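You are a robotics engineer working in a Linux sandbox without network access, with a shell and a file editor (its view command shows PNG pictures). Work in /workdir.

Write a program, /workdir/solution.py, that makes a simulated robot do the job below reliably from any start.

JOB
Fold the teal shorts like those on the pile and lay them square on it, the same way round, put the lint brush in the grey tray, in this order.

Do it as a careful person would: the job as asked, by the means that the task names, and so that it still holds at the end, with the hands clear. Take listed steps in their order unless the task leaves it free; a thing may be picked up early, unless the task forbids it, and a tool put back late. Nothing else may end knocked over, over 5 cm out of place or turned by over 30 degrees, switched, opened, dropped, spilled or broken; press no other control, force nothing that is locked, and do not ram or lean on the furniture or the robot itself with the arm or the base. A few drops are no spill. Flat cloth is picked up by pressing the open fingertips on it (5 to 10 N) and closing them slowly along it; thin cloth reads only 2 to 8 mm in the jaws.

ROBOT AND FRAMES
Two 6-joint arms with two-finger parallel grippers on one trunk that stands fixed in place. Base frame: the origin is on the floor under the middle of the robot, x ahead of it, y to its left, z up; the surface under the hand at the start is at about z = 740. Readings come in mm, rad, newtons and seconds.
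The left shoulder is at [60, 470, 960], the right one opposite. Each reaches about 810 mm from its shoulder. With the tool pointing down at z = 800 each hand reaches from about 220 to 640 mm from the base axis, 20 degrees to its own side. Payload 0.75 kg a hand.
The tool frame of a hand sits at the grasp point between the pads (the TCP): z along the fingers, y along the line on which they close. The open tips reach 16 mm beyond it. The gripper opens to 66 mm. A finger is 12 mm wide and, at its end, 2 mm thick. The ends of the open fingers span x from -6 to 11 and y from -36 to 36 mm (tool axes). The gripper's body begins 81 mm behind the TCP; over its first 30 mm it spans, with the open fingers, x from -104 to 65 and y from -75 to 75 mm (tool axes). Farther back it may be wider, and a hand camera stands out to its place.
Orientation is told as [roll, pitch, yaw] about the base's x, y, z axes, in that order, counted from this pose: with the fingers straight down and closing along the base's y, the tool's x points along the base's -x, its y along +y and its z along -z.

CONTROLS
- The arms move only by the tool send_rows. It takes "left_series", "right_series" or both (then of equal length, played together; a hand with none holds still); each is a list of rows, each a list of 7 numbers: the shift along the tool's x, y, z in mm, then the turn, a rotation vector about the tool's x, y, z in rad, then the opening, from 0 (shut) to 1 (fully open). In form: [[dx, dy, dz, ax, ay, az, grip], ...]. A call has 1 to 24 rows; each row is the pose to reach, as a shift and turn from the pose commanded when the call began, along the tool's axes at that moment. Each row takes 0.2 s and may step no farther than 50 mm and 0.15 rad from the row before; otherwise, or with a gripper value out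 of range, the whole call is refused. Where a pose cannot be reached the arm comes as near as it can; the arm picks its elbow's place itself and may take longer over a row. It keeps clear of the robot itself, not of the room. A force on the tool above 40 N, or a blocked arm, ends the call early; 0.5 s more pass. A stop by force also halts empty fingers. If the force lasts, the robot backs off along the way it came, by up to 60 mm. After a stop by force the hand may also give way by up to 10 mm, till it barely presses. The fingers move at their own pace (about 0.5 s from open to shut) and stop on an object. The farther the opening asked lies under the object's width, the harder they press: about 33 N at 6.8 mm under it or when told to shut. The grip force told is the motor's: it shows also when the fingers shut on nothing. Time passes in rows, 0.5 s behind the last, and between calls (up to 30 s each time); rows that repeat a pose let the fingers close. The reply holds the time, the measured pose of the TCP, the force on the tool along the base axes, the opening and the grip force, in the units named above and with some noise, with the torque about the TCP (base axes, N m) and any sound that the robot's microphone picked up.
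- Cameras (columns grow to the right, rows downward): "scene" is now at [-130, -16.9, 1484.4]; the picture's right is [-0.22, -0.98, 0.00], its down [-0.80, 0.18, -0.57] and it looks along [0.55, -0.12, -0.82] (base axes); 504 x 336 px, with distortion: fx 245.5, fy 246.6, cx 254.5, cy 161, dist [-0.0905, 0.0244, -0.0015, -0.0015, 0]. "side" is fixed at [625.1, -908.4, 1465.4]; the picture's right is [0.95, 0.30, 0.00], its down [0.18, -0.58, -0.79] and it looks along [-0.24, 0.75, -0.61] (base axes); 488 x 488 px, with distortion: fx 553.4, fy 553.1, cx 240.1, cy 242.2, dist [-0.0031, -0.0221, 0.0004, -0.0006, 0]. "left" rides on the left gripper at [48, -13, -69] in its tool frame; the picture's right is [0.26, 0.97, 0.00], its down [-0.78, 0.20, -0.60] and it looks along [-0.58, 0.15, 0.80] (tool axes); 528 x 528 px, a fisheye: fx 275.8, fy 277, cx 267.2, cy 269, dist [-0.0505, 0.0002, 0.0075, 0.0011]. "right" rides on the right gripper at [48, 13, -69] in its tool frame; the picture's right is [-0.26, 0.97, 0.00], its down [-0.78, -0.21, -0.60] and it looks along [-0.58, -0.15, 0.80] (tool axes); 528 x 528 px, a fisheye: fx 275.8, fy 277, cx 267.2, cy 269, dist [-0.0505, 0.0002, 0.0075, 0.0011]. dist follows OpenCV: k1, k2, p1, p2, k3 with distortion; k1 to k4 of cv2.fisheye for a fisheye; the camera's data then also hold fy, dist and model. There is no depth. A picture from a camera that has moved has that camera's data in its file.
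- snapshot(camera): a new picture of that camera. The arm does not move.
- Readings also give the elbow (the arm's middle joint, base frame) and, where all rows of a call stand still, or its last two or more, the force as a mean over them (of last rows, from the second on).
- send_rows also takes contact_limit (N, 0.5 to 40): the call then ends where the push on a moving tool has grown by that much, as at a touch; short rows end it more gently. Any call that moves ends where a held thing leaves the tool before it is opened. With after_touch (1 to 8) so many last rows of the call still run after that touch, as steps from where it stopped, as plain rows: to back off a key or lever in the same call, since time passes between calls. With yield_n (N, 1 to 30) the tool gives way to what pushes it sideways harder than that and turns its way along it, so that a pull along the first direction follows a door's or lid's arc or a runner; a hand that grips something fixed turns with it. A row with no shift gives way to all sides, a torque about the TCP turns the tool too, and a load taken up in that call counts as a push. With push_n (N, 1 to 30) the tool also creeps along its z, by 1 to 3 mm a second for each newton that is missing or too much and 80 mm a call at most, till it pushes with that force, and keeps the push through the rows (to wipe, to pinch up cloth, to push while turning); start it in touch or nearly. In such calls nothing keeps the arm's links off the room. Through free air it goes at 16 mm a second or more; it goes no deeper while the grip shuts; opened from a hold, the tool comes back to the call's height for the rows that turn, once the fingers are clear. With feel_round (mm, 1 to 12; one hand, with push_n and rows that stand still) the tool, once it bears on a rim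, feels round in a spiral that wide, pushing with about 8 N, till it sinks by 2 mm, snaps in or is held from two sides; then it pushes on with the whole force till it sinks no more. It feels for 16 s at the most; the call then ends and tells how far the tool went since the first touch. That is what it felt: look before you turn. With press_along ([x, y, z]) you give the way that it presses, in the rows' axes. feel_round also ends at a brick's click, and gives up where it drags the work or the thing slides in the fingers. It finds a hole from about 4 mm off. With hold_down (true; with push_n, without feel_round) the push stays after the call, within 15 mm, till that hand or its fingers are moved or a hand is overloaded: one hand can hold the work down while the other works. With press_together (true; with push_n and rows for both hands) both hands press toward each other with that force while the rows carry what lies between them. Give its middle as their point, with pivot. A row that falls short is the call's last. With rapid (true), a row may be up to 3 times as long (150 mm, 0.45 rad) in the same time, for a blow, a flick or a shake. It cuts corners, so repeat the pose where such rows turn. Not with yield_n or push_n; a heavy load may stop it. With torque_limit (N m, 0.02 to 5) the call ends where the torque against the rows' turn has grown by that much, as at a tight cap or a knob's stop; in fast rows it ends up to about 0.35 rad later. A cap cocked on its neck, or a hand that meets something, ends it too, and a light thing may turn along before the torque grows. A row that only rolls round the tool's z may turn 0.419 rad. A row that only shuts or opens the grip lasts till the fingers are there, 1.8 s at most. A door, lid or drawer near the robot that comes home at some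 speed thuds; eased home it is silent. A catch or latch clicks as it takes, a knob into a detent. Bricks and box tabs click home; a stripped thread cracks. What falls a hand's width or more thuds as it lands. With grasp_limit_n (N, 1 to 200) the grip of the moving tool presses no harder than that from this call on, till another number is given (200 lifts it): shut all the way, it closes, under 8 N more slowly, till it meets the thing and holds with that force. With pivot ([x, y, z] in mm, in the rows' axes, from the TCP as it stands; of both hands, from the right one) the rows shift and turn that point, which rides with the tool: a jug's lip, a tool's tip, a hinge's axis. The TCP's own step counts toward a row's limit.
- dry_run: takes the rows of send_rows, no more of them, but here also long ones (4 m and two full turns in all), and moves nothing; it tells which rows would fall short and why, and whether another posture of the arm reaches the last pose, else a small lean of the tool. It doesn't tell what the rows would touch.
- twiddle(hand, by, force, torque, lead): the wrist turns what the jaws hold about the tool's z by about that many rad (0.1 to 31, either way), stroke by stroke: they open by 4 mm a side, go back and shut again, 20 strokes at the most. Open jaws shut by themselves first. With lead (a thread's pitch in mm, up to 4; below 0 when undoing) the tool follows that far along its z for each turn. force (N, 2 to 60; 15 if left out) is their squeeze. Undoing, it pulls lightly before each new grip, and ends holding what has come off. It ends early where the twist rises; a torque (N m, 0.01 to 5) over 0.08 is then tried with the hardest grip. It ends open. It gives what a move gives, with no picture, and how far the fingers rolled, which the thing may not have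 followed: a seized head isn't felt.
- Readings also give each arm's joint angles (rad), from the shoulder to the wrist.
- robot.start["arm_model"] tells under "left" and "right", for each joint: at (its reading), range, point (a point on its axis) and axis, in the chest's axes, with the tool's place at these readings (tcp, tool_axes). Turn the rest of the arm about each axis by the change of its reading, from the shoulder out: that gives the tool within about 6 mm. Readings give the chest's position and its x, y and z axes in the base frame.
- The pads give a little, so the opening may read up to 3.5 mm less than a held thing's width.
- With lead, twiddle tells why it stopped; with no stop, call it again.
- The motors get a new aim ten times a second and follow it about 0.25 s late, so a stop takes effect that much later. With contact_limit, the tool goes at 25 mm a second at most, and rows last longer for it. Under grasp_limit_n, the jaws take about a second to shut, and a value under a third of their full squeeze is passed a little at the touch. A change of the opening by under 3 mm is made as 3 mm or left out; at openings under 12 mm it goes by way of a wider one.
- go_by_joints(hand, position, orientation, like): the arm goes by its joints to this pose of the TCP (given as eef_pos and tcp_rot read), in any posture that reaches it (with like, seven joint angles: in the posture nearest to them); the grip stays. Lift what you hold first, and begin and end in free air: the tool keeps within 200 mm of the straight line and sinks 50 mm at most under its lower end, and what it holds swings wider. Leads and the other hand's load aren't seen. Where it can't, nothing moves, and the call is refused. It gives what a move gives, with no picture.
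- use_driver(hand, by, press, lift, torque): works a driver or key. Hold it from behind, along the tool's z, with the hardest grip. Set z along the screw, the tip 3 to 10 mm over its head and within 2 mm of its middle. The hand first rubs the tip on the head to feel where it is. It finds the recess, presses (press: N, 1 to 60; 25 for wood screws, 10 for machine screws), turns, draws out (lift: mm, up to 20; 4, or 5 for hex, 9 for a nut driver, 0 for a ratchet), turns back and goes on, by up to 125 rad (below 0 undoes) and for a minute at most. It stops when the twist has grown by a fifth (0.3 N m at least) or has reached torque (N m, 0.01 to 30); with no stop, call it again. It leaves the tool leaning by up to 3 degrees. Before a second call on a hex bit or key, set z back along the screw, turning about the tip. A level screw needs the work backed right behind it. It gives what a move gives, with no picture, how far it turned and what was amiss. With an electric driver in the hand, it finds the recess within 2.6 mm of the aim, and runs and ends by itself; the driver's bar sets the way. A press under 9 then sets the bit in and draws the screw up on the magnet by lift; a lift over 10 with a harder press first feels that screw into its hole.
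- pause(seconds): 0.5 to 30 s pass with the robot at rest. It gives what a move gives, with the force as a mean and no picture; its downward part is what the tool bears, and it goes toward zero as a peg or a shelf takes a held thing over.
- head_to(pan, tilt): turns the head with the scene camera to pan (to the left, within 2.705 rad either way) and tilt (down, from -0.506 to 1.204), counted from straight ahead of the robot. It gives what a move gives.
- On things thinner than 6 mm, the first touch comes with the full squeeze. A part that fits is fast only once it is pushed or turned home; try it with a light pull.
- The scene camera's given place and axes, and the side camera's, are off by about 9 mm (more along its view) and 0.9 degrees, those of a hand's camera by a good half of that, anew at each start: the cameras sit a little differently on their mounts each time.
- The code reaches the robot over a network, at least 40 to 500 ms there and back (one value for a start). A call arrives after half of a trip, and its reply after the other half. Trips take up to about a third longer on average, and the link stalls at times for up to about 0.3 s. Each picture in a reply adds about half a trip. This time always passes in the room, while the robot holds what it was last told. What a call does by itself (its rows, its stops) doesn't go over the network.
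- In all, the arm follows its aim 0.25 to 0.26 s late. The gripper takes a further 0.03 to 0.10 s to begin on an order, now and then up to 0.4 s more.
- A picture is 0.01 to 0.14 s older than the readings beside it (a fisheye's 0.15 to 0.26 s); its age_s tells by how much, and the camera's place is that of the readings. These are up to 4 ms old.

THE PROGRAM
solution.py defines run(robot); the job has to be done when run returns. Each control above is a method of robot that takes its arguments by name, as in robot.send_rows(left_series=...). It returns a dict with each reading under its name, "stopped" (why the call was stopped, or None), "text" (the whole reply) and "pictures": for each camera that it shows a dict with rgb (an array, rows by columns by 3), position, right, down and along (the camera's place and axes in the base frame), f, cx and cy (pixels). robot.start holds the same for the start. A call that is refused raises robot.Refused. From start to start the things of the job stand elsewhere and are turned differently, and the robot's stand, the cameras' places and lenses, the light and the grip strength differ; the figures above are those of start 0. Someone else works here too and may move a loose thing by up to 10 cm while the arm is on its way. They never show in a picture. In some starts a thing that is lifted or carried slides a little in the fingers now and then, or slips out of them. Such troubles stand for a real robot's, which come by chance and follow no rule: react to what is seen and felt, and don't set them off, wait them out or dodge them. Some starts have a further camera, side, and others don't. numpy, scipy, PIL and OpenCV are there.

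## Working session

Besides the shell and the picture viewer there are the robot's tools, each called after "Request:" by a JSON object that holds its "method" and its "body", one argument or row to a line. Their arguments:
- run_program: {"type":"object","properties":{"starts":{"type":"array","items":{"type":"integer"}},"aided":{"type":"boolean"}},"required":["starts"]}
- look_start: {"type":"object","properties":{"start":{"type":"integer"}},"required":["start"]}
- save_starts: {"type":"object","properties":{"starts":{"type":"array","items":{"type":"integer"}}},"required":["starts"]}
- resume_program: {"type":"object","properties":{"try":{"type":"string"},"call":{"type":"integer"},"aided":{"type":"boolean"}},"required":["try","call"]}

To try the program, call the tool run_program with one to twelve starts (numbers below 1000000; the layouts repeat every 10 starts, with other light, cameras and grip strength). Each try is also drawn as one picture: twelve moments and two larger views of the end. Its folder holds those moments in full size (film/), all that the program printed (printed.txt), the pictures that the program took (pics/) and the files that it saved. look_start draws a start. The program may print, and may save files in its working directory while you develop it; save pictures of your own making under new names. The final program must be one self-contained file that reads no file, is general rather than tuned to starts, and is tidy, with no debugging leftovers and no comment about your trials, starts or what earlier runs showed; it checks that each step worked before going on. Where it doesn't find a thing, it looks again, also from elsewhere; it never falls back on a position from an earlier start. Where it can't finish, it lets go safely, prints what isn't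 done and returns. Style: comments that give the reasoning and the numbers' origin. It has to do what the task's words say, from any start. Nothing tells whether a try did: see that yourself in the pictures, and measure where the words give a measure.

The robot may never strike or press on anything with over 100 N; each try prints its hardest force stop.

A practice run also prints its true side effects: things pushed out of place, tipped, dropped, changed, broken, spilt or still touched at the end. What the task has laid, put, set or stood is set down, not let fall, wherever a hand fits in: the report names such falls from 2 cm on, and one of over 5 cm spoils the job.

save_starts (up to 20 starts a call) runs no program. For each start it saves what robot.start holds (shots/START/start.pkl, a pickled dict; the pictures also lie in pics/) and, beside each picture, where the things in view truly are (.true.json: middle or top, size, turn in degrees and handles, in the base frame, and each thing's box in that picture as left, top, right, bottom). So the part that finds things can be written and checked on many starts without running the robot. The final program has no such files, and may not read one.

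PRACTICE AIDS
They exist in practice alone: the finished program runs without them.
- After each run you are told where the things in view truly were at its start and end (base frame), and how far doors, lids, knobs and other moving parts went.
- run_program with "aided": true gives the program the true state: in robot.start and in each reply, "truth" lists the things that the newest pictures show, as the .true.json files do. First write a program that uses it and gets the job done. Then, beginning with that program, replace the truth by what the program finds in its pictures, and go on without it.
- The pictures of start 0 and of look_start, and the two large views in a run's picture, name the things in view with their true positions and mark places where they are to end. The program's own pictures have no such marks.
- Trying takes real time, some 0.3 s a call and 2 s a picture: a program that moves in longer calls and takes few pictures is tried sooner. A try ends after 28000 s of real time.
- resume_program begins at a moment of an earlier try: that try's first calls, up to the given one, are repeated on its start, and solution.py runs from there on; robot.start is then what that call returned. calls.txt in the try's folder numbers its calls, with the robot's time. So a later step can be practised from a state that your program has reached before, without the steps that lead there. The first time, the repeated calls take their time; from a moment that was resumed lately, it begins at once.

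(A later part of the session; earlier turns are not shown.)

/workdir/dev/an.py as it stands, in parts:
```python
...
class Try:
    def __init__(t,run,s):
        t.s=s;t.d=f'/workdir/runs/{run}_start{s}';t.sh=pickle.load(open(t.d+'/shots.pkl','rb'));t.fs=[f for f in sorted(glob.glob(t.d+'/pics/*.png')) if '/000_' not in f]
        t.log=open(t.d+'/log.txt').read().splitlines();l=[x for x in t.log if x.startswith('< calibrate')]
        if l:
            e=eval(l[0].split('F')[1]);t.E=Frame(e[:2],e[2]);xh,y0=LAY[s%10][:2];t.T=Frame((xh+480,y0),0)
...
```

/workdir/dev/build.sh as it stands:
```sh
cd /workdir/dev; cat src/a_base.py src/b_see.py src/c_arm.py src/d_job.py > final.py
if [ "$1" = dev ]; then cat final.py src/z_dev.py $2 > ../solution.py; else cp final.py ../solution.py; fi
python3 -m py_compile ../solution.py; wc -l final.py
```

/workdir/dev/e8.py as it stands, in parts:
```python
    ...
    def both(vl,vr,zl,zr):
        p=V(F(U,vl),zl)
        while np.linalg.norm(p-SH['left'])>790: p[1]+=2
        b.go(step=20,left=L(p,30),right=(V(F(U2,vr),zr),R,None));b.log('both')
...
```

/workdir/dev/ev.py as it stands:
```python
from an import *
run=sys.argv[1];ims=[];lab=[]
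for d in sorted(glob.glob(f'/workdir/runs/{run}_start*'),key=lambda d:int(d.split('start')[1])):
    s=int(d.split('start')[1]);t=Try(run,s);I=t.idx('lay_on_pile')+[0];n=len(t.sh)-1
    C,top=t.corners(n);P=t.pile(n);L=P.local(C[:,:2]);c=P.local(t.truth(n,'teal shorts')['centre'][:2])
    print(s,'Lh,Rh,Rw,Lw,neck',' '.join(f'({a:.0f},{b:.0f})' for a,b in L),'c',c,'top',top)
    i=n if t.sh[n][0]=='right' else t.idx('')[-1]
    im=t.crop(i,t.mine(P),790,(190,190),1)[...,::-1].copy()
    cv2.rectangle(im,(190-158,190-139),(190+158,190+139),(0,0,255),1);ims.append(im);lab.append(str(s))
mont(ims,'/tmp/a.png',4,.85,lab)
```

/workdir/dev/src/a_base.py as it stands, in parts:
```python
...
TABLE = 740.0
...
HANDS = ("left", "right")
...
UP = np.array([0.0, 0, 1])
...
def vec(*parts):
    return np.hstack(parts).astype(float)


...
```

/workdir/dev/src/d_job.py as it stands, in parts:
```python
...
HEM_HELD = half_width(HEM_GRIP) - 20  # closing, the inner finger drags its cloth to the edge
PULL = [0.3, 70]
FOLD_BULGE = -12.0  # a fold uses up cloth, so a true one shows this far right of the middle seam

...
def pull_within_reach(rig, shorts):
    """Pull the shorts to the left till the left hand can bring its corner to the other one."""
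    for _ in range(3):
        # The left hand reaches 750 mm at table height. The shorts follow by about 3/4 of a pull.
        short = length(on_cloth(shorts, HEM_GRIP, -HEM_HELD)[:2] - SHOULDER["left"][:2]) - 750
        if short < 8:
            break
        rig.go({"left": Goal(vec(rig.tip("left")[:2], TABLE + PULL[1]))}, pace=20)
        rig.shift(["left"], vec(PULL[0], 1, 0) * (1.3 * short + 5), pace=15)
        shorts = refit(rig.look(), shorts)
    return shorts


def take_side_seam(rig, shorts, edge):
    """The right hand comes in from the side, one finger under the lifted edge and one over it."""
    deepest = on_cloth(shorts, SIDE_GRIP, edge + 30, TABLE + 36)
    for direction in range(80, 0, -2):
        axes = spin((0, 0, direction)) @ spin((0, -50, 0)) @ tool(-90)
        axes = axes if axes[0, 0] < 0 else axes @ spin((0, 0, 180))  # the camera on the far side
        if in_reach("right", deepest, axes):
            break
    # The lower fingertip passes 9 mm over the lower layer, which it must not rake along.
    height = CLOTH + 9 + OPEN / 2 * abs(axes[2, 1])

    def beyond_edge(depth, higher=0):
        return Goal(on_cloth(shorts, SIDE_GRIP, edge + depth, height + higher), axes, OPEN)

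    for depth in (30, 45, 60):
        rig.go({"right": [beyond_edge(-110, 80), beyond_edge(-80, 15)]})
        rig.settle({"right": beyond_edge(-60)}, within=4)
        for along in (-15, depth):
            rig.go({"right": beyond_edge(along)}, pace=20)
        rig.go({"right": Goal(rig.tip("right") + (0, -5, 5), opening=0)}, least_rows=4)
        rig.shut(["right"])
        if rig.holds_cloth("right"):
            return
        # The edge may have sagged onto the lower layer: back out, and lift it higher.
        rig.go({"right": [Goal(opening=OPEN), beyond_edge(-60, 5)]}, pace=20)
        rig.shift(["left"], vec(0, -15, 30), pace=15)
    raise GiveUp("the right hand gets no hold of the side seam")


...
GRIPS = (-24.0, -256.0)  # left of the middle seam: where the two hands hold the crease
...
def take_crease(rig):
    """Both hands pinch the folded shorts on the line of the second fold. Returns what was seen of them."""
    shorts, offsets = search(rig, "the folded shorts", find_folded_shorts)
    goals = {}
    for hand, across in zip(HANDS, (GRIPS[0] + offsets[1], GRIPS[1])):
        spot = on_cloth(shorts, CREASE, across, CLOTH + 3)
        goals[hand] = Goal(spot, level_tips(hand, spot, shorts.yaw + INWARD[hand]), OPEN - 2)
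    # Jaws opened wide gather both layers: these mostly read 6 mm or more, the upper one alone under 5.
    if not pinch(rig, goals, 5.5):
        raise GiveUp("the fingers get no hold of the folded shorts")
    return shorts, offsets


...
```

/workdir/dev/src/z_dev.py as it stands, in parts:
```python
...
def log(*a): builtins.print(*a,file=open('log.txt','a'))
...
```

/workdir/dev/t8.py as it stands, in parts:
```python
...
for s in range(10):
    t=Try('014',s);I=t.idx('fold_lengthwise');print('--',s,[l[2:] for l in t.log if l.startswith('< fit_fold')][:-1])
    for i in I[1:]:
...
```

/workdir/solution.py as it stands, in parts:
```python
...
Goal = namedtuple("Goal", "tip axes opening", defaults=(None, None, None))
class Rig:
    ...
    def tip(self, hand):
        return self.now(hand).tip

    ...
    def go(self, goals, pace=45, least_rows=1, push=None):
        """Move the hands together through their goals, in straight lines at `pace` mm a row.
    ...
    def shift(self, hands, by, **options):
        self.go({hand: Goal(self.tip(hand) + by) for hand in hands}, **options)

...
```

```bash
cd /workdir; for s in 80 60 50; do d=runs/019_start$s; echo $s $(grep -E '^< (fit_part|fit_fold)|^RES|^GIVE|^!' $d/log.txt | sed 's/< fit_part //; s/< calibrate //; s/< fit_fold//; s/> pull_within_reach .*/PULL/; s/VARIANT//' | tr '\n' ' ');  sed -n '/> take_side_seam/,/< take_side/p' $d/log.txt | grep -E 'r 4 .* w [0-9]\.' | cut -c1-110; done; sed -n '/< take_side_seam/,/< fold_len/p' runs/018_start50/log.txt | cut -c1-130 | head -30
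```

```text
80 F(732,-16,2.4) F(689,35,-4.0) F(688,37,-3.5) [10.9 -4.3] [ 13. -13.5] [ 9.9 -17.9] F(665,36,0.5) [ 6.2 -1.7] RESULT (F(665,36,0.5),[ 6.2 -1.7])
      [73.8] r 4  [424.   36.5 771.5] e [ 0.1  0.3 -9.6] F [3.7 4.2 0.4] w 2.0 26.0 
60 F(742,-28,1.1) F(696,34,-2.8) F(695,34,-2.8) [14.7 -3.4] [ 14.8 -16.3] [ 7.8 -19.5] F(684,35,1.1) [ 3.2 -7.8] RESULT (F(684,35,1.1),[ 3.2 -7.8])
      [66.9] r 4  [431.3  30.  773.4] e [ 1.2  1.2 -7.7] F [3.9 4.9 0.2] w 2.0 33.0 
50 F(729,-7,2.7) F(688,31,-4.7) F(686,33,-4.4) [-14.4 -10.9] [-13.6 -22.8] F(693,31,-3.2) [-10.9 -12.6] RESULT (F(693,31,-3.2),[-10.9 -12.6])
      [79.3] r 4  [423.8  36.1 774.1] e [ 0.9  1.5 -7.8] F [ 2.9  3.9 -2.3] w 2.3 30.1 
< take_side_seam None
   #17 SH [[237,15,823],[197,-245,736],[675,-164,745],[682,71,754]] n[691,35,742] top849 B(282,-457,751,-87,t0) T(545,353,9)
      [78.6] l 6  [225.  -84.4 839. ] e [ 6.5  1.3 -1. ] F [-2.   9.1  1.2] w 2.6 29.8 
      [78.6] r 6  [413.1 -61.1 825. ] e [-2.5  0.8 -5. ] F [ 6.1  4.9 -6.6] w 2.3 30.1 
      [80.3] l 5  [ 221.3 -170.1  821.7] e [ 8.6  0.3 -1. ] F [-1.6 13.3  1.3] w 2.6 30.0 
      [80.3] r 5  [ 409.1 -145.7  811.2] e [-0.8  0.9  1.2] F [ 5.6  4.4 -7.3] w 2.3 30.1 
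      [81.5] l 3  [ 219.4 -203.1  823.1] e [ 9.   2.2 -1.6] F [-1.  17.6 -0.1] w 2.6 30.5 
      [81.5] r 3  [ 406.9 -167.9  785.5] e [-1.3  3.7 11.5] F [-1.4  0.2  4.3] w 2.3 30.1 
      [82.6] r 1  [ 405.6 -172.4  773.2] e [-2.5 -0.8 -0.8] F [-4.  -0.4  4.1] w 2.3 30.0 
   #18 SH [[208,-195,812],[195,-258,723],[672,-162,745],[662,-130,755]] n[672,37,745] top837 B(282,-457,751,-87,t0) P(577,-535,7) 
< fit_fold [  6.7 -12.6]
      [83.9] l 2  [ 223.5 -223.   828.8] e [14.5  2.3  2.9] F [ 6.3 -0.7  1.7] w 2.6 30.0 
      [83.9] r 2  [ 407.4 -183.6  764.7] e [0.3 2.5 0.7] F [-3.2  0.3  3.2] w 2.3 30.1 
   #19 SH [[213,-215,817],[197,-272,724],[671,-159,745],[659,-127,755]] n[663,40,745] top841 B(282,-457,751,-87,t0) P(577,-535,7) 
< fit_fold [  9.3 -21.2]
      [84.9] l 1  [ 217.  -224.2  824.1] e [ 8.   1.1 -1.8] F [6.5 2.4 1.1] w 2.6 30.0 
      [84.9] r 1  [ 402.3 -191.   761.7] e [-4.4  1.7 -2.3] F [-3.3  0.8  2.1] w 2.3 30.0 
   #20 SH [[206,-215,813],[197,-278,724],[670,-159,745],[658,-128,755]] n[660,40,746] top837 B(282,-457,751,-87,t0) P(577,-535,7) 
< fit_fold [  9.4 -23. ]
      [86.0] l 1  [ 215.8 -224.1  823.2] e [ 6.8  1.2 -2.6] F [ 8.4 -4.3  0.4] w 2.9 29.6 
      [86.0] r 1  [ 402.3 -198.2  761.2] e [-4.   0.9 -2.8] F [-4.9  0.1  0.2] w 2.3 30.7 
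      [87.0] l 1  [ 191.5 -229.4  823.3] e [-24.3  -5.2   0.1] F [ 4.2 -1.3  2. ] w 35.4 0.0 
      [87.0] r 1  [ 411.1 -207.6  761.8] e [ 8.9 -9.4  0.5] F [ 1.  -0.7 -1.1] w 16.4 0.0 
      [89.2] l 8  [ 164.3 -214.2  900.2] e [-27.2  -4.8 -13.1] F [  1.8 -18.8  -2. ] w 35.9 0.1 
      [89.2] r 8  [ 414.5 -266.7  836.4] e [ 3.4  0.8 -5.3] F [ 6.5  0.7 -6.2] w 16.4 0.0 
      [93.9] l 20  [ 276.8  585.2 1008.3] e [-13.2  -2.3  -1.7] F [-4.7 -2.2 -4.4] w 65.8 0.1 
      [93.9] r 20  [ 290.6 -592.  1012.5] e [ 0.6 -4.5  2.5] F [ 2.1 -0.4 -4.3] w 66.0 0.1 
< fold_lengthwise None
```

```bash
cd /workdir/dev; python3 - <<'E'
def sub(f,a,b):
    s=open(f).read();assert s.count(a)==1,(f,a,s.count(a));open(f,'w').write(s.replace(a,b))
A,B,D,Z='src/a_base.py','src/b_see.py','src/d_job.py','src/z_dev.py'
sub(D,"PULL = [0.3, 70]\n","")
sub(D,'''        rig.go({"left": Goal(vec(rig.tip("left")[:2], TABLE + PULL[1]))}, pace=20)
        rig.shift(["left"], vec(PULL[0], 1, 0) * (1.3 * short + 5), pace=15)
''','''        # High enough to lift the leg over the tray, and a little forwards, as the shorts drift back.
        rig.go({"left": Goal(vec(rig.tip("left")[:2], TABLE + 120))}, pace=20)
        rig.shift(["left"], vec(0.3, 1, 0) * (1.3 * short + 5), pace=15)
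''')
E
sh build.sh dev; python3 mock.py >/dev/null; sed -i 's/for depth in (30, 45, 60)/for depth in (-40, 45, 60)/' ../solution.py
```

```text
1138 final.py
```

Request:
{"method": "run_program", "body": {
  "starts": [34,26,40,42],
  "aided": true
}}

```text
start 34: the program ran to its end; ended at 282 s after 186 calls; force stops 0; side effects: none; picture: runs/020_start34/film.png
truly, at the start (base frame, mm): teal shorts middle [453.0, 110.0, 743.0], its own corners (two of the hem, then the upper outer ends) [[215.0, 427.0, 746.0], [215.0, -207.0, 746.0], [695.0, -88.0, 747.0], [694.0, 305.0, 751.0]], the middle of its top edge [695.0, 110.0, 742.0], 100% lying open; lint brush middle [282.0, -419.0, 751.0], turned -90.0 degrees; spare tray top [467.0, 529.0, 744.0], turned -90.0 degrees
truly, at the end (base frame, mm): teal shorts middle [546.0, -329.0, 780.0], its own corners (two of the hem, then the upper outer ends) [[619.0, -530.0, 780.0], [579.0, -205.0, 741.0], [707.0, -271.0, 747.0], [696.0, -418.0, 786.0]], the middle of its top edge [655.0, -228.0, 787.0], 39% lying open; lint brush middle [473.0, 533.0, 755.0], turned -178.0 degrees; spare tray top [467.0, 529.0, 744.0], turned -90.0 degrees; grey tray middle [467.0, 529.0, 754.0], turned -90.0 degrees; folded teal shorts middle [561.0, -404.0, 764.0], turned -77.0 degrees; folded teal shorts middle [555.0, -401.0, 748.0], turned -79.0 degrees
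Not done: the shorts do not lie square on the pile.

start 26: the program ran to its end; ended at 308 s after 224 calls; force stops 0; side effects: none; picture: runs/020_start26/film.png
truly, at the start (base frame, mm): teal shorts middle [453.0, 60.0, 743.0], its own corners (two of the hem, then the upper outer ends) [[215.0, 377.0, 746.0], [215.0, -257.0, 746.0], [694.0, -139.0, 747.0], [694.0, 254.0, 751.0]], the middle of its top edge [695.0, 60.0, 742.0], 100% lying open; lint brush middle [250.0, -435.0, 751.0], turned -86.0 degrees; spare tray top [540.0, 489.0, 744.0], turned -68.0 degrees; folded teal shorts middle [500.0, -438.0, 764.0], turned -95.0 degrees; folded teal shorts middle [494.0, -432.0, 748.0], turned -98.0 degrees
truly, at the end (base frame, mm): teal shorts middle [465.0, -427.0, 781.0], its own corners (two of the hem, then the upper outer ends) [[506.0, -606.0, 766.0], [540.0, -599.0, 778.0], [636.0, -454.0, 775.0], [620.0, -485.0, 781.0]], the middle of its top edge [613.0, -291.0, 799.0], 34% lying open; lint brush middle [552.0, 493.0, 755.0], turned -159.0 degrees; spare tray top [540.0, 489.0, 744.0], turned -68.0 degrees; folded teal shorts middle [487.0, -449.0, 764.0], turned -90.0 degrees; folded teal shorts middle [481.0, -444.0, 748.0], turned -92.0 degrees; grey tray middle [540.0, 489.0, 754.0], turned -68.0 degrees

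start 40: the program ran to its end; ended at 363 s after 210 calls; force stops 0; side effects: none; picture: runs/020_start40/film.png
truly, at the start (base frame, mm): teal shorts middle [503.0, -40.0, 743.0], its own corners (two of the hem, then the upper outer ends) [[265.0, 277.0, 746.0], [265.0, -357.0, 746.0], [744.0, -239.0, 747.0], [744.0, 154.0, 751.0]], the middle of its top edge [745.0, -40.0, 742.0], 100% lying open; lint brush middle [282.0, -457.0, 751.0], turned -87.0 degrees; spare tray top [545.0, 351.0, 744.0], turned -80.0 degrees; grey tray middle [545.0, 351.0, 754.0], turned -80.0 degrees
truly, at the end (base frame, mm): teal shorts middle [553.0, -524.0, 780.0], its own corners (two of the hem, then the upper outer ends) [[615.0, -687.0, 775.0], [640.0, -693.0, 777.0], [734.0, -537.0, 773.0], [718.0, -525.0, 789.0]], the middle of its top edge [675.0, -348.0, 780.0], 33% lying open; lint brush middle [561.0, 352.0, 755.0], turned -172.0 degrees; spare tray top [545.0, 355.0, 744.0], turned -82.0 degrees; flow valve middle [110.0, 740.0, 761.0], turned 0.0 degrees; flow valve middle [60.0, 740.0, 761.0], turned 0.0 degrees; folded teal shorts middle [575.0, -545.0, 764.0], turned -79.0 degrees; valve block middle [60.0, 740.0, 747.0], turned 0.0 degrees; folded teal shorts middle [568.0, -541.0, 748.0], turned -81.0 degrees; flow valve middle [10.0, 740.0, 761.0], turned 0.0 degrees; red cartridge middle [120.0, 890.0, 781.0], turned 0.0 degrees; grey tray middle [545.0, 355.0, 754.0], turned -82.0 degrees; blue cartridge middle [70.0, 890.0, 781.0], turned 0.0 degrees

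start 42: the program ran to its end; ended at 359 s after 217 calls; force stops 0; side effects: none; picture: runs/020_start42/film.png
truly, at the start (base frame, mm): teal shorts middle [453.0, 10.0, 743.0], its own corners (two of the hem, then the upper outer ends) [[215.0, 327.0, 746.0], [215.0, -307.0, 746.0], [694.0, -189.0, 747.0], [694.0, 204.0, 751.0]], the middle of its top edge [695.0, 10.0, 742.0], 100% lying open; lint brush middle [245.0, -437.0, 751.0], turned -101.0 degrees; spare tray top [333.0, 407.0, 744.0], turned -78.0 degrees; grey tray middle [333.0, 407.0, 754.0], turned -78.0 degrees
truly, at the end (base frame, mm): teal shorts middle [448.0, -461.0, 781.0], its own corners (two of the hem, then the upper outer ends) [[498.0, -628.0, 774.0], [520.0, -626.0, 778.0], [635.0, -456.0, 772.0], [592.0, -539.0, 789.0]], the middle of its top edge [595.0, -344.0, 795.0], 34% lying open; lint brush middle [343.0, 407.0, 755.0], turned -167.0 degrees; spare tray top [333.0, 407.0, 744.0], turned -78.0 degrees; grey tray middle [333.0, 407.0, 754.0], turned -78.0 degrees; folded teal shorts middle [472.0, -487.0, 764.0], turned -85.0 degrees; folded teal shorts middle [465.0, -484.0, 748.0], turned -88.0 degrees; flow valve middle [60.0, 790.0, 761.0], turned 0.0 degrees; valve block middle [10.0, 790.0, 747.0], turned 0.0 degrees
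```

```bash
cd /workdir/dev; python3 ev.py 020; cd ..; for s in 34 26 40 42; do d=runs/020_start$s; echo $s $(grep -E '^< (fit_fold|pinch)|^!|^> (push_pile|carry_brush)' $d/log.txt | sed 's/< fit_fold//; s/> push_pile .*/PUSH/;s/> carry_brush *\([a-z]*\).*/B\1/' | tr '\n' ' ');  sed -n '/> take_side_seam/,/< take_side/p' $d/log.txt | grep -E 'r 4 .* w [0-9]\.' | cut -c1-110;  sed -n '/> take_crease/,/< take_crease/p' $d/log.txt | grep -E '\] [lr] 3 .* w [0-9]\.' | cut -c1-110; done
```

```text
26 Lh,Rh,Rw,Lw,neck (19,-157) (53,-150) (149,-5) (133,-36) (126,158) c [-22.  22.] top 806.0
34 Lh,Rh,Rw,Lw,neck (28,-136) (62,190) (172,97) (128,-44) (131,150) c [ 2. 76.] top 812.0
40 Lh,Rh,Rw,Lw,neck (12,-147) (36,-158) (158,-22) (144,-8) (136,174) c [-18.  25.] top 801.0
42 Lh,Rh,Rw,Lw,neck (14,-143) (36,-143) (165,17) (115,-62) (135,132) c [-22.  28.] top 812.0
34 < pinch True [-28.9 -26.5] [-28.8 -26.6] [12.9 6.2] [3.7 5.2] < pinch True PUSH PUSH Bright Bleft
      [62.9] r 4  [422.4  28.  768.6] e [ 1.1 -3.4 -4.2] F [ 7.   8.8 -8.5] w 0.0 20.1 
      [73.5] r 4  [421.1 110.9 768.1] e [-1.6  2.1 -9.3] F [5.4 7.5 0. ] w 2.2 27.6 
      [150.1] l 3  [401.6 255.3 757.9] e [ -7.1   0.6 -12.3] F [ 4.  -5.2 -6.6] w 6.2 22.5 
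      [150.1] r 3  [400.5  16.2 745. ] e [ -6.6  -5.7 -24.3] F [ 1.1  2.7 -5.1] w 9.9 25.5 
26 < pinch True [-22.9 -22.3] [-22.9 -22.4] [-5.2 -2.2] [ 3.6 -6.1] < pinch True PUSH PUSH Bright PUSH Bleft
      [55.7] r 4  [425.4 -14.6 768.3] e [-0.2 -4.7 -8.3] F [ 6.3  6.6 -6.2] w 0.0 24.3 
      [65.3] r 4  [422.5  72.5 773.9] e [ 1.   2.6 -6.8] F [4.3 5.8 1.3] w 2.3 32.9 
      [173.4] l 3  [410.6 267.6 756.3] e [ -8.    0.1 -13.9] F [ 2.3 -3.5 -6.4] w 7.2 29.6 
      [173.4] r 3  [395.6  42.8 752.4] e [ -5.5  -3.7 -21.8] F [ 5.7  9.5 -4.9] w 6.7 27.3 
40 < pinch True [ -8.5 -15.8] [ -9.7 -26.3] [ -9.5 -15.5] [-1.2 -0.9] < pinch True PUSH PUSH PUSH Bright Bleft
      [76.4] r 4  [412.3 -30.7 768.6] e [ 0.5 -1.3 -1.1] F [ 5.5  5.1 -7.8] w 0.0 24.5 
      [88.5] r 4  [421.   56.5 772.6] e [ 0.4  1.5 -7.9] F [ 3.7  3.2 -0.4] w 2.2 33.0 
      [188.9] l 3  [379.2 225.2 759.7] e [ -6.    1.7 -12.5] F [ 4.2 -5.1 -6.7] w 6.5 26.1 
      [188.9] r 3  [366.   -7.  746.2] e [ -4.9  -5.6 -21.2] F [ 3.7  7.3 -4.7] w 7.0 13.2 
42 < pinch True [-33.2 -21.3] [-33.2 -21.8] [2.1 6.9] [-3. 1.9] < pinch True PUSH PUSH Bright Bleft
      [90.2] r 4  [426.4 -31.3 770.9] e [ 0.1 -2.3 -3.8] F [ 6.3  5.4 -6.9] w 0.0 25.3 
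      [101.3] r 4  [428.7  55.4 774.9] e [ 1.3  1.6 -7.6] F [6.  6.1 0.7] w 2.3 33.3 
      [203.4] l 3  [407.5 254.5 755.9] e [ -8.3   1.3 -15. ] F [ 2.3 -4.1 -5.6] w 6.2 23.9 
      [203.4] r 3  [405.3  22.5 749.8] e [ -4.9  -5.3 -22.9] F [ 6.1 11.1 -4.6] w 4.3 33.0 
      [218.7] r 3  [409.5  24.4 751.4] e [ -4.5  -5.4 -22. ] F [ 8.  11.8 -4.6] w 7.4 21.4 
```

View /tmp/a.png

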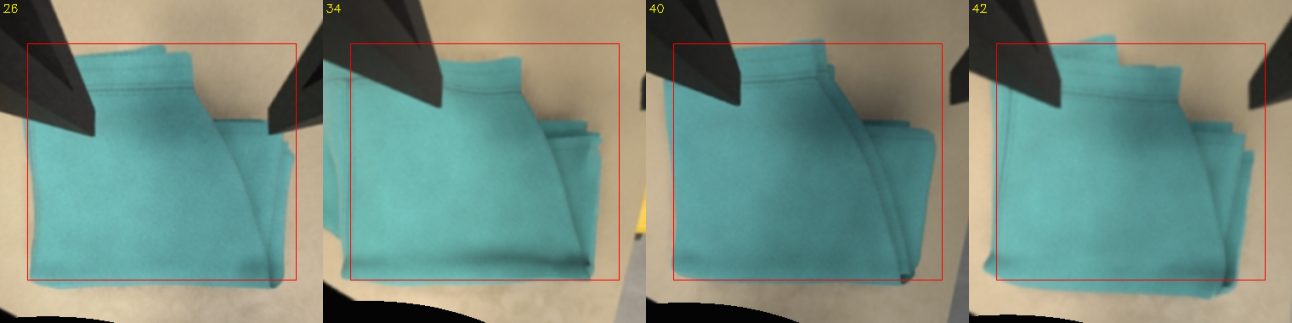

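```bash
cd /workdir/dev; ls ../runs/020_start34; python3 - <<'E'
def sub(f,a,b):
    s=open(f).read();assert s.count(a)==1,(f,a,s.count(a));open(f,'w').write(s.replace(a,b))
A,B,D,Z='src/a_base.py','src/b_see.py','src/d_job.py','src/z_dev.py'
sub(D,"for depth in (30, 45, 60):","for depth in (30, 30, 45):")
sub(D,'rig.shift(["left"], vec(0, -15, 30), pace=15)','rig.shift(["left"], 20 * UP, pace=15)')
sub(D,'''    goals = {}
    for hand, across in zip(HANDS, (GRIPS[0] + offsets[1], GRIPS[1])):
''','''    # One layer stands out by twice the fold's error; the right hand must be inside of both.
    single = max(0.0, 2 * (offsets[1] - FOLD_BULGE) - 8)
    goals = {}
    for hand, across in zip(HANDS, (GRIPS[0] + offsets[1], GRIPS[1] + single)):
''')
E
sh build.sh dev; python3 mock.py >/dev/null; for s in 26 34; do sed -n '/> return_pile/,/< return_pile/p' ../runs/020_start$s/log.txt | grep -E '#|^> push|^< find_pile|^> carry' | sed 's/SH.*top[0-9]*//' | cut -c1-130; done
```

```text
calls.txt
film
film.png
log.txt
pics
printed.txt
shots.pkl
solution.py
1140 final.py
> push_pile  F(434,-199,1.2) F(484,-368,-2.6) [-40.9 168.5] [ 0 -1]
   #34  B(250,-435,751,-86,t0) P(474,-366,-2) T(540,489,22) P(468,-362,-4)
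< find_pile F(480,-364,-1.6)
> push_pile  F(480,-364,-1.6) F(504,-437,-4.2) [-54.  168.5] [ 0 -1]
   #36  B(250,-435,751,-86,t0) P(473,-452,-1) P(467,-448,-3) T(540,489,22)
< find_pile F(478,-449,-0.8)
> carry_brush  right F(256,-427,-84.6) F(340,0,180.0) 740.0
   #40  B(338,-5,751,-179,t0) P(473,-452,-1) P(467,-448,-3) T(540,489,22)
> push_pile  F(478,-449,-0.8) F(504,-437,-4.2) [-149.   -42.9] [1 0]
   #41  B(338,-5,751,-179,t0) P(487,-449,0) P(481,-444,-2) T(540,489,22)
< find_pile F(492,-446,0.3)
> push_pile  F(445,-246,11.5) F(555,-397,10.2) [-75.4 168.5] [ 0 -1]
   #31  B(282,-419,751,-90,t0) T(467,529,0) P(552,-403,14) P(546,-400,12)
< find_pile F(556,-416,12.4)
> push_pile  F(556,-416,12.4) F(571,-419,10.3) [-149.    94.6] [1 0]
   #33  B(282,-419,751,-90,t0) T(467,529,0) P(561,-404,13) P(555,-401,11)
< find_pile F(564,-417,11.2)
```

Request:
{"method": "run_program", "body": {
  "starts": [110,111,112,113,114,115,116,117,118,119],
  "aided": true
}}

```text
start 110: the program ran to its end; ended at 310 s after 189 calls; force stops 0; side effects: none; picture: runs/021_start110/film.png
truly, at the start (base frame, mm): teal shorts middle [503.0, -40.0, 743.0], its own corners (two of the hem, then the upper outer ends) [[265.0, 277.0, 746.0], [265.0, -357.0, 746.0], [745.0, -238.0, 747.0], [744.0, 155.0, 751.0]], the middle of its top edge [745.0, -40.0, 742.0], 100% lying open; lint brush middle [282.0, -456.0, 751.0], turned -87.0 degrees; spare tray top [545.0, 351.0, 744.0], turned -80.0 degrees; folded teal shorts middle [584.0, -539.0, 764.0], turned -80.0 degrees; folded teal shorts middle [578.0, -534.0, 748.0], turned -83.0 degrees; grey tray middle [545.0, 351.0, 754.0], turned -80.0 degrees
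truly, at the end (base frame, mm): teal shorts middle [567.0, -467.0, 784.0], its own corners (two of the hem, then the upper outer ends) [[648.0, -646.0, 779.0], [613.0, -397.0, 773.0], [639.0, -354.0, 744.0], [700.0, -528.0, 783.0]], the middle of its top edge [660.0, -345.0, 782.0], 31% lying open; lint brush middle [555.0, 355.0, 755.0], turned -172.0 degrees; spare tray top [544.0, 356.0, 744.0], turned -82.0 degrees; flow valve middle [110.0, 740.0, 761.0], turned 0.0 degrees; folded teal shorts middle [572.0, -548.0, 764.0], turned -81.0 degrees; flow valve middle [60.0, 740.0, 761.0], turned 0.0 degrees; folded teal shorts middle [566.0, -544.0, 748.0], turned -83.0 degrees; valve block middle [60.0, 740.0, 747.0], turned 0.0 degrees; flow valve middle [10.0, 740.0, 761.0], turned 0.0 degrees; red cartridge middle [120.0, 890.0, 781.0], turned 0.0 degrees; grey tray middle [544.0, 356.0, 754.0], turned -82.0 degrees; blue cartridge middle [70.0, 890.0, 781.0], turned 0.0 degrees
Not done: the shorts do not lie square on the pile.

start 111: the program ran to its end; ended at 84 s after 68 calls; force stops 1, the hardest at 40 N; side effects: none; picture: runs/021_start111/film.png
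truly, at the start (base frame, mm): teal shorts middle [453.0, 110.0, 743.0], its own corners (two of the hem, then the upper outer ends) [[215.0, 427.0, 746.0], [215.0, -207.0, 746.0], [694.0, -89.0, 747.0], [694.0, 304.0, 751.0]], the middle of its top edge [695.0, 110.0, 742.0], 100% lying open; lint brush middle [264.0, -344.0, 751.0], turned -124.0 degrees; spare tray top [380.0, 541.0, 744.0], turned -61.0 degrees; grey tray middle [380.0, 541.0, 754.0], turned -61.0 degrees
truly, at the end (base frame, mm): teal shorts middle [438.0, -29.0, 745.0], its own corners (two of the hem, then the upper outer ends) [[244.0, -223.0, 753.0], [208.0, -218.0, 742.0], [682.0, -77.0, 745.0], [681.0, -47.0, 754.0]], the middle of its top edge [665.0, 122.0, 744.0], 51% lying open; lint brush middle [264.0, -344.0, 751.0], turned -124.0 degrees; spare tray top [380.0, 541.0, 744.0], turned -61.0 degrees; grey tray middle [380.0, 541.0, 754.0], turned -61.0 degrees; folded teal shorts middle [533.0, -383.0, 764.0], turned -85.0 degrees; folded teal shorts middle [525.0, -377.0, 748.0], turned -88.0 degrees
Not done: the shorts are not folded on the pile and the brush is not in the tray (stopped in row 1 (right hand): the force on the tool passed its limit at 40 N (the readings are from after the stop); the commanded pose is now the measured one).

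start 112: the program ran to its end; ended at 423 s after 227 calls; force stops 0; side effects: none; picture: runs/021_start112/film.png
truly, at the start (base frame, mm): teal shorts middle [453.0, 10.0, 743.0], its own corners (two of the hem, then the upper outer ends) [[215.0, 327.0, 746.0], [215.0, -307.0, 746.0], [695.0, -188.0, 747.0], [694.0, 205.0, 751.0]], the middle of its top edge [695.0, 10.0, 742.0], 100% lying open; lint brush middle [245.0, -437.0, 751.0], turned -101.0 degrees; spare tray top [333.0, 407.0, 744.0], turned -78.0 degrees; grey tray middle [333.0, 407.0, 754.0], turned -78.0 degrees
truly, at the end (base frame, mm): teal shorts middle [447.0, -472.0, 781.0], its own corners (two of the hem, then the upper outer ends) [[503.0, -628.0, 773.0], [548.0, -631.0, 778.0], [618.0, -482.0, 774.0], [607.0, -500.0, 790.0]], the middle of its top edge [569.0, -309.0, 795.0], 33% lying open; lint brush middle [343.0, 407.0, 755.0], turned -168.0 degrees; spare tray top [333.0, 407.0, 744.0], turned -78.0 degrees; grey tray middle [333.0, 407.0, 754.0], turned -78.0 degrees; folded teal shorts middle [478.0, -488.0, 764.0], turned -81.0 degrees; folded teal shorts middle [471.0, -483.0, 748.0], turned -83.0 degrees

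start 113: the program ran to its end; ended at 366 s after 228 calls; force stops 0; side effects: none; picture: runs/021_start113/film.png
truly, at the start (base frame, mm): teal shorts middle [503.0, 60.0, 743.0], its own corners (two of the hem, then the upper outer ends) [[265.0, 377.0, 746.0], [265.0, -257.0, 746.0], [745.0, -138.0, 747.0], [744.0, 255.0, 751.0]], the middle of its top edge [745.0, 60.0, 742.0], 100% lying open; lint brush middle [298.0, -362.0, 751.0], turned -84.0 degrees; spare tray top [609.0, 457.0, 744.0], turned -57.0 degrees; grey tray middle [609.0, 457.0, 754.0], turned -57.0 degrees
truly, at the end (base frame, mm): teal shorts middle [577.0, -424.0, 780.0], its own corners (two of the hem, then the upper outer ends) [[621.0, -594.0, 774.0], [687.0, -584.0, 778.0], [752.0, -414.0, 775.0], [745.0, -433.0, 786.0]], the middle of its top edge [692.0, -244.0, 778.0], 34% lying open; lint brush middle [615.0, 455.0, 755.0], turned -147.0 degrees; spare tray top [609.0, 457.0, 744.0], turned -57.0 degrees; folded teal shorts middle [607.0, -451.0, 764.0], turned -76.0 degrees; folded teal shorts middle [591.0, -432.0, 748.0], turned -78.0 degrees; grey tray middle [609.0, 457.0, 754.0], turned -57.0 degrees
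Not done: the shorts do not lie square on the pile.

start 114: the program ran to its end; ended at 294 s after 192 calls; force stops 0; side effects: none; picture: runs/021_start114/film.png
truly, at the start (base frame, mm): teal shorts middle [453.0, 110.0, 743.0], its own corners (two of the hem, then the upper outer ends) [[215.0, 427.0, 746.0], [215.0, -207.0, 746.0], [694.0, -89.0, 747.0], [694.0, 304.0, 751.0]], the middle of its top edge [695.0, 110.0, 742.0], 100% lying open; lint brush middle [282.0, -419.0, 751.0], turned -90.0 degrees; spare tray top [467.0, 529.0, 744.0], turned -90.0 degrees; grey tray middle [467.0, 529.0, 754.0], turned -90.0 degrees
truly, at the end (base frame, mm): teal shorts middle [546.0, -403.0, 781.0], its own corners (two of the hem, then the upper outer ends) [[630.0, -545.0, 773.0], [671.0, -548.0, 772.0], [719.0, -412.0, 773.0], [705.0, -414.0, 790.0]], the middle of its top edge [659.0, -231.0, 790.0], 32% lying open; lint brush middle [485.0, 529.0, 755.0], turned 180.0 degrees; spare tray top [467.0, 529.0, 744.0], turned -90.0 degrees; grey tray middle [467.0, 529.0, 754.0], turned -90.0 degrees; folded teal shorts middle [566.0, -423.0, 764.0], turned -76.0 degrees; folded teal shorts middle [561.0, -421.0, 748.0], turned -78.0 degrees

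start 115: the program ran to its end; ended at 316 s after 217 calls; force stops 0; side effects: none; picture: runs/021_start115/film.png
truly, at the start (base frame, mm): teal shorts middle [503.0, 60.0, 743.0], its own corners (two of the hem, then the upper outer ends) [[265.0, 377.0, 746.0], [265.0, -257.0, 746.0], [744.0, -139.0, 747.0], [744.0, 254.0, 751.0]], the middle of its top edge [745.0, 60.0, 742.0], 100% lying open; lint brush middle [354.0, -441.0, 751.0], turned -128.0 degrees; spare tray top [560.0, 508.0, 744.0], turned -60.0 degrees; grey tray middle [560.0, 508.0, 754.0], turned -60.0 degrees
truly, at the end (base frame, mm): teal shorts middle [594.0, -428.0, 781.0], its own corners (two of the hem, then the upper outer ends) [[641.0, -586.0, 773.0], [703.0, -578.0, 776.0], [768.0, -432.0, 775.0], [756.0, -453.0, 785.0]], the middle of its top edge [716.0, -261.0, 791.0], 33% lying open; lint brush middle [564.0, 503.0, 755.0], turned -150.0 degrees; spare tray top [559.0, 508.0, 744.0], turned -60.0 degrees; flow valve middle [110.0, 840.0, 761.0], turned 0.0 degrees; grey tray middle [559.0, 508.0, 754.0], turned -60.0 degrees; flow valve middle [60.0, 840.0, 761.0], turned 0.0 degrees; valve block middle [60.0, 840.0, 747.0], turned 0.0 degrees; folded teal shorts middle [626.0, -446.0, 764.0], turned -77.0 degrees

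start 116: the program ran to its end; ended at 324 s after 204 calls; force stops 0; side effects: none; picture: runs/021_start116/film.png
truly, at the start (base frame, mm): teal shorts middle [453.0, 60.0, 743.0], its own corners (two of the hem, then the upper outer ends) [[215.0, 377.0, 746.0], [215.0, -257.0, 746.0], [694.0, -139.0, 747.0], [694.0, 254.0, 751.0]], the middle of its top edge [695.0, 60.0, 742.0], 100% lying open; lint brush middle [250.0, -435.0, 751.0], turned -86.0 degrees; spare tray top [540.0, 489.0, 744.0], turned -68.0 degrees; grey tray middle [540.0, 489.0, 754.0], turned -68.0 degrees; folded teal shorts middle [500.0, -438.0, 764.0], turned -95.0 degrees
truly, at the end (base frame, mm): teal shorts middle [477.0, -424.0, 781.0], its own corners (two of the hem, then the upper outer ends) [[512.0, -578.0, 773.0], [568.0, -586.0, 777.0], [642.0, -465.0, 774.0], [631.0, -473.0, 789.0]], the middle of its top edge [623.0, -282.0, 794.0], 32% lying open; lint brush middle [546.0, 487.0, 755.0], turned -159.0 degrees; spare tray top [540.0, 489.0, 744.0], turned -68.0 degrees; folded teal shorts middle [496.0, -445.0, 764.0], turned -89.0 degrees; folded teal shorts middle [489.0, -439.0, 748.0], turned -91.0 degrees; grey tray middle [540.0, 489.0, 754.0], turned -68.0 degrees; flow valve middle [60.0, 840.0, 761.0], turned 0.0 degrees

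start 117: the program ran to its end; ended at 336 s after 217 calls; force stops 0; side effects: none; picture: runs/021_start117/film.png
truly, at the start (base frame, mm): teal shorts middle [503.0, 110.0, 743.0], its own corners (two of the hem, then the upper outer ends) [[265.0, 427.0, 746.0], [265.0, -207.0, 746.0], [745.0, -88.0, 747.0], [744.0, 305.0, 751.0]], the middle of its top edge [745.0, 110.0, 742.0], 100% lying open; lint brush middle [388.0, -326.0, 751.0], turned -112.0 degrees; spare tray top [441.0, 556.0, 744.0], turned -104.0 degrees; grey tray middle [441.0, 556.0, 754.0], turned -104.0 degrees
truly, at the end (base frame, mm): teal shorts middle [596.0, -363.0, 781.0], its own corners (two of the hem, then the upper outer ends) [[644.0, -533.0, 773.0], [689.0, -524.0, 780.0], [764.0, -391.0, 773.0], [755.0, -411.0, 781.0]], the middle of its top edge [738.0, -217.0, 796.0], 33% lying open; lint brush middle [449.0, 553.0, 755.0], turned 165.0 degrees; spare tray top [441.0, 556.0, 744.0], turned -104.0 degrees; grey tray middle [441.0, 556.0, 754.0], turned -104.0 degrees; flow valve middle [110.0, 890.0, 761.0], turned 0.0 degrees

start 118: the program ran to its end; ended at 307 s after 229 calls; force stops 0; side effects: none; picture: runs/021_start118/film.png
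truly, at the start (base frame, mm): teal shorts middle [453.0, 110.0, 743.0], its own corners (two of the hem, then the upper outer ends) [[215.0, 427.0, 746.0], [215.0, -207.0, 746.0], [694.0, -89.0, 747.0], [694.0, 304.0, 751.0]], the middle of its top edge [695.0, 110.0, 742.0], 100% lying open; lint brush middle [285.0, -400.0, 751.0], turned -69.0 degrees; spare tray top [408.0, 530.0, 744.0], turned -116.0 degrees; grey tray middle [408.0, 530.0, 754.0], turned -116.0 degrees; folded teal shorts middle [576.0, -376.0, 764.0], turned -99.0 degrees
truly, at the end (base frame, mm): teal shorts middle [554.0, -343.0, 782.0], its own corners (two of the hem, then the upper outer ends) [[576.0, -494.0, 773.0], [621.0, -523.0, 768.0], [717.0, -410.0, 775.0], [706.0, -400.0, 791.0]], the middle of its top edge [717.0, -214.0, 784.0], 32% lying open; lint brush middle [413.0, 530.0, 755.0], turned 156.0 degrees; spare tray top [408.0, 530.0, 744.0], turned -116.0 degrees; grey tray middle [408.0, 530.0, 754.0], turned -116.0 degrees

start 119: the program ran to its end; ended at 261 s after 186 calls; force stops 0; side effects: none; picture: runs/021_start119/film.png
truly, at the start (base frame, mm): teal shorts middle [453.0, 10.0, 743.0], its own corners (two of the hem, then the upper outer ends) [[215.0, 327.0, 746.0], [215.0, -307.0, 746.0], [694.0, -189.0, 747.0], [694.0, 204.0, 751.0]], the middle of its top edge [695.0, 10.0, 742.0], 100% lying open; lint brush middle [284.0, -496.0, 751.0], turned -77.0 degrees; spare tray top [377.0, 450.0, 744.0], turned -90.0 degrees
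truly, at the end (base frame, mm): teal shorts middle [541.0, -489.0, 781.0], its own corners (two of the hem, then the upper outer ends) [[622.0, -650.0, 768.0], [645.0, -656.0, 774.0], [708.0, -510.0, 774.0], [703.0, -502.0, 794.0]], the middle of its top edge [661.0, -320.0, 787.0], 32% lying open; lint brush middle [388.0, 454.0, 755.0], turned -180.0 degrees; spare tray top [377.0, 450.0, 744.0], turned -90.0 degrees; grey tray middle [377.0, 450.0, 754.0], turned -90.0 degrees; folded teal shorts middle [569.0, -499.0, 764.0], turned -76.0 degrees; folded teal shorts middle [561.0, -495.0, 748.0], turned -79.0 degrees
```

```bash
cd /workdir/dev; cat > sm.sh <<'E'
for d in $(ls -d /workdir/runs/$1_start* | sort -t t -k3 -n); do echo ${d##*start} $(grep -E '^< (fit_fold)|^!|^> (push_pile|carry_brush)' $d/log.txt | sed 's/< fit_fold//; s/> push_pile .*\[ *0 -1\]/L/; s/> push_pile .*\[1 0\]/N/; s/> push_pile .*/R/; s/> carry_brush *\([a-z]\).*/B\1/; s/\(^!.\{30\}\).*/\1/' | tr '\n' ' ') $(sed -n '/> take_crease/,/< take_crease/p' $d/log.txt | grep -E '\] [lr] 3 .* w [0-9]+\.' | awk '$(NF-1)<20{printf "%s%s/%d ",$2,$(NF-1),$NF}'); done
E
sh sm.sh 021; sed -i 's/    s=int(d.split(.start.)\[1\]);t=Try(run,s);I=/    s=int(d.split("start")[1]);t=Try(run,s)\n    if not t.idx("take_crease"): continue\n    I=/' ev.py; python3 ev.py 021; sed -n '/< take_side_seam/,$p' ../runs/021_start111/log.txt | cut -c1-130 | head -20
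```

```text
110 [ 3.6 -3.8] [ 4.3 -16.6] [ 3.2 -17.3] [ 2.7 -0.5] [ 6.2 10.5] L L Br Bl l6.6/19 r7.6/29
111 [ 6.8 -4. ] [ 6.3 -16.7] [ 5.5 -18.2] ! fold_lengthwise Stopped('stop
112 [-21.1 -14.8] [-21.9 -24.3] [ -3.3 -10.6] [-4.1 -5.6] L L Br Bl l6.6/24 r7.0/20
113 [3.1 1.8] [ -9. -16.8] [ -2.8 -10. ] [-8.3 -6.6] L L N N N N N N Br Bl l6.4/25 r9.4/32
114 [-10.6 -5.2] [-10.2 -13.8] [-13.8 -10. ] [-11.3 -2.1] L Br N L R Bl l8.0/23 r7.1/29
115 [-16.6 -10.2] [-16. -21.6] [ -6.4 -13.5] [-9.8 -4.4] L L Br Bl l7.7/25 r6.4/28
116 [-12. -12.6] [-13.7 -16.9] [-12.8 -9. ] [-13.3 -6.5] L L Br N Bl l7.7/18 r10.1/25
117 [-23.5 -15.8] [-23.4 -15.7] [-6.9 -4.3] Br [-5.9 -4. ] L N Br Bl l7.6/18 r8.2/15
118 [-0.2 -0.2] [-3. -5.] [ -5. -11.7] [ -5.4 -13.1] [-10.1 -4.5] L N Br Bl l6.9/21 r7.8/22
119 [-15. -8.] [-14. -17.7] [-12.3 -11.9] [-13. -2.2] L L Br Bl l7.9/26 r8.5/32
110 Lh,Rh,Rw,Lw,neck (60,-109) (64,143) (97,181) (130,-0) (119,187) c [ 8. 81.] top 817.0
112 Lh,Rh,Rw,Lw,neck (3,-142) (47,-152) (139,-16) (126,-32) (118,163) c [-28.  21.] top 811.0
113 Lh,Rh,Rw,Lw,neck (-21,-142) (45,-148) (150,1) (138,-16) (133,180) c [-23.  33.] top 805.0
114 Lh,Rh,Rw,Lw,neck (33,-134) (72,-147) (151,-26) (137,-25) (137,164) c [-15.  24.] top 807.0
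115 Lh,Rh,Rw,Lw,neck (-17,-140) (45,-146) (142,-18) (125,-36) (129,160) c [-27.  25.] top 809.0
116 Lh,Rh,Rw,Lw,neck (14,-133) (70,-142) (146,-23) (134,-30) (130,161) c [-19.  21.] top 804.0
117 Lh,Rh,Rw,Lw,neck (19,-146) (64,-140) (148,-12) (138,-32) (135,163) c [-17.  27.] top 814.0
118 Lh,Rh,Rw,Lw,neck (19,-131) (67,-155) (150,-32) (138,-24) (130,162) c [-19.  17.] top 807.0
119 Lh,Rh,Rw,Lw,neck (15,-159) (36,-171) (132,-44) (129,-35) (133,151) c [-25.  16.] top 802.0
< take_side_seam None
   #16 SH [[242,68,848],[218,-204,744],[684,-78,745],[685,153,753]] n[684,122,742] top848 B(264,-344,751,-124,t0)
      [62.5] l 6  [227.8 -41.7 839. ] e [ 7.4  2.7 -1. ] F [-1.3  8.4  0.6] w 2.5 33.1 
      [62.5] r 6  [410.4   0.3 825. ] e [-4.1  2.8 -5. ] F [ 7.   6.5 -6.1] w 2.2 23.5 
      [64.1] l 5  [ 229.2 -127.9  820.3] e [6.8 1.5 0.3] F [-0.9 11.4  1.4] w 2.5 32.6 
      [64.1] r 5  [413.2 -86.1 812.6] e [-3.3  1.5  2.6] F [ 4.8  4.7 -6.1] w 2.2 23.5 
      [65.3] l 3  [ 234.  -162.3  812.5] e [10.8  2.  -1.2] F [ 0.1 14.4  1.7] w 2.5 32.9 
      [65.3] r 3  [ 418.1 -107.8  788.8] e [ 1.   4.8 14.8] F [-1.8 -0.4  3.3] w 2.2 23.7 
      [66.2] r 1  [ 417.  -111.9  775. ] e [-0.1  0.6  1. ] F [-1.4  0.4  4.8] w 2.2 24.0 
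   #17 SH [[235,-150,829],[214,-207,742],[685,-77,745],[685,-44,755]] n[677,122,744] top829 B(264,-344,751,-124,t0) P(524,-376,2) 
< fit_fold [ 6.8 -4. ]
      [67.4] l 2  [ 230.3 -180.6  812.3] e [ 6.5  3.7 -1. ] F [ 0.8 15.6 -0.1] w 2.5 33.1 
      [67.4] r 2  [ 411.9 -119.4  770.6] e [-5.6 12.6  6.6] F [-2.4  5.4  8.3] w 2.2 23.6 
      [68.2] r 1  [ 410.9 -121.9  770.1] e [-6.7 10.2  6.1] F [-5.5  8.7 14.9] w 2.2 23.7 
   #18 SH [[231,-168,830],[208,-215,742],[682,-77,745],[682,-46,754]] n[666,122,745] top830 B(264,-344,751,-124,t0) P(524,-376,2) 
< fit_fold [  6.3 -16.7]
      [69.3] l 1  [ 227.6 -183.   813. ] e [ 3.9  1.3 -0.3] F [ 1.2 17.8 -0.1] w 2.5 32.6 
      [69.3] r 1  [ 410.2 -124.1  768.9] e [-7.4  7.8  4.9] F [-14.9   5.4  28.7] w 2.2 23.4 
   #19 SH [[229,-170,830],[208,-217,742],[682,-77,745],[681,-47,754]] n[665,121,746] top830 B(264,-344,751,-124,t0) P(524,-377,2) 
< fit_fold [  5.5 -18.2]
```

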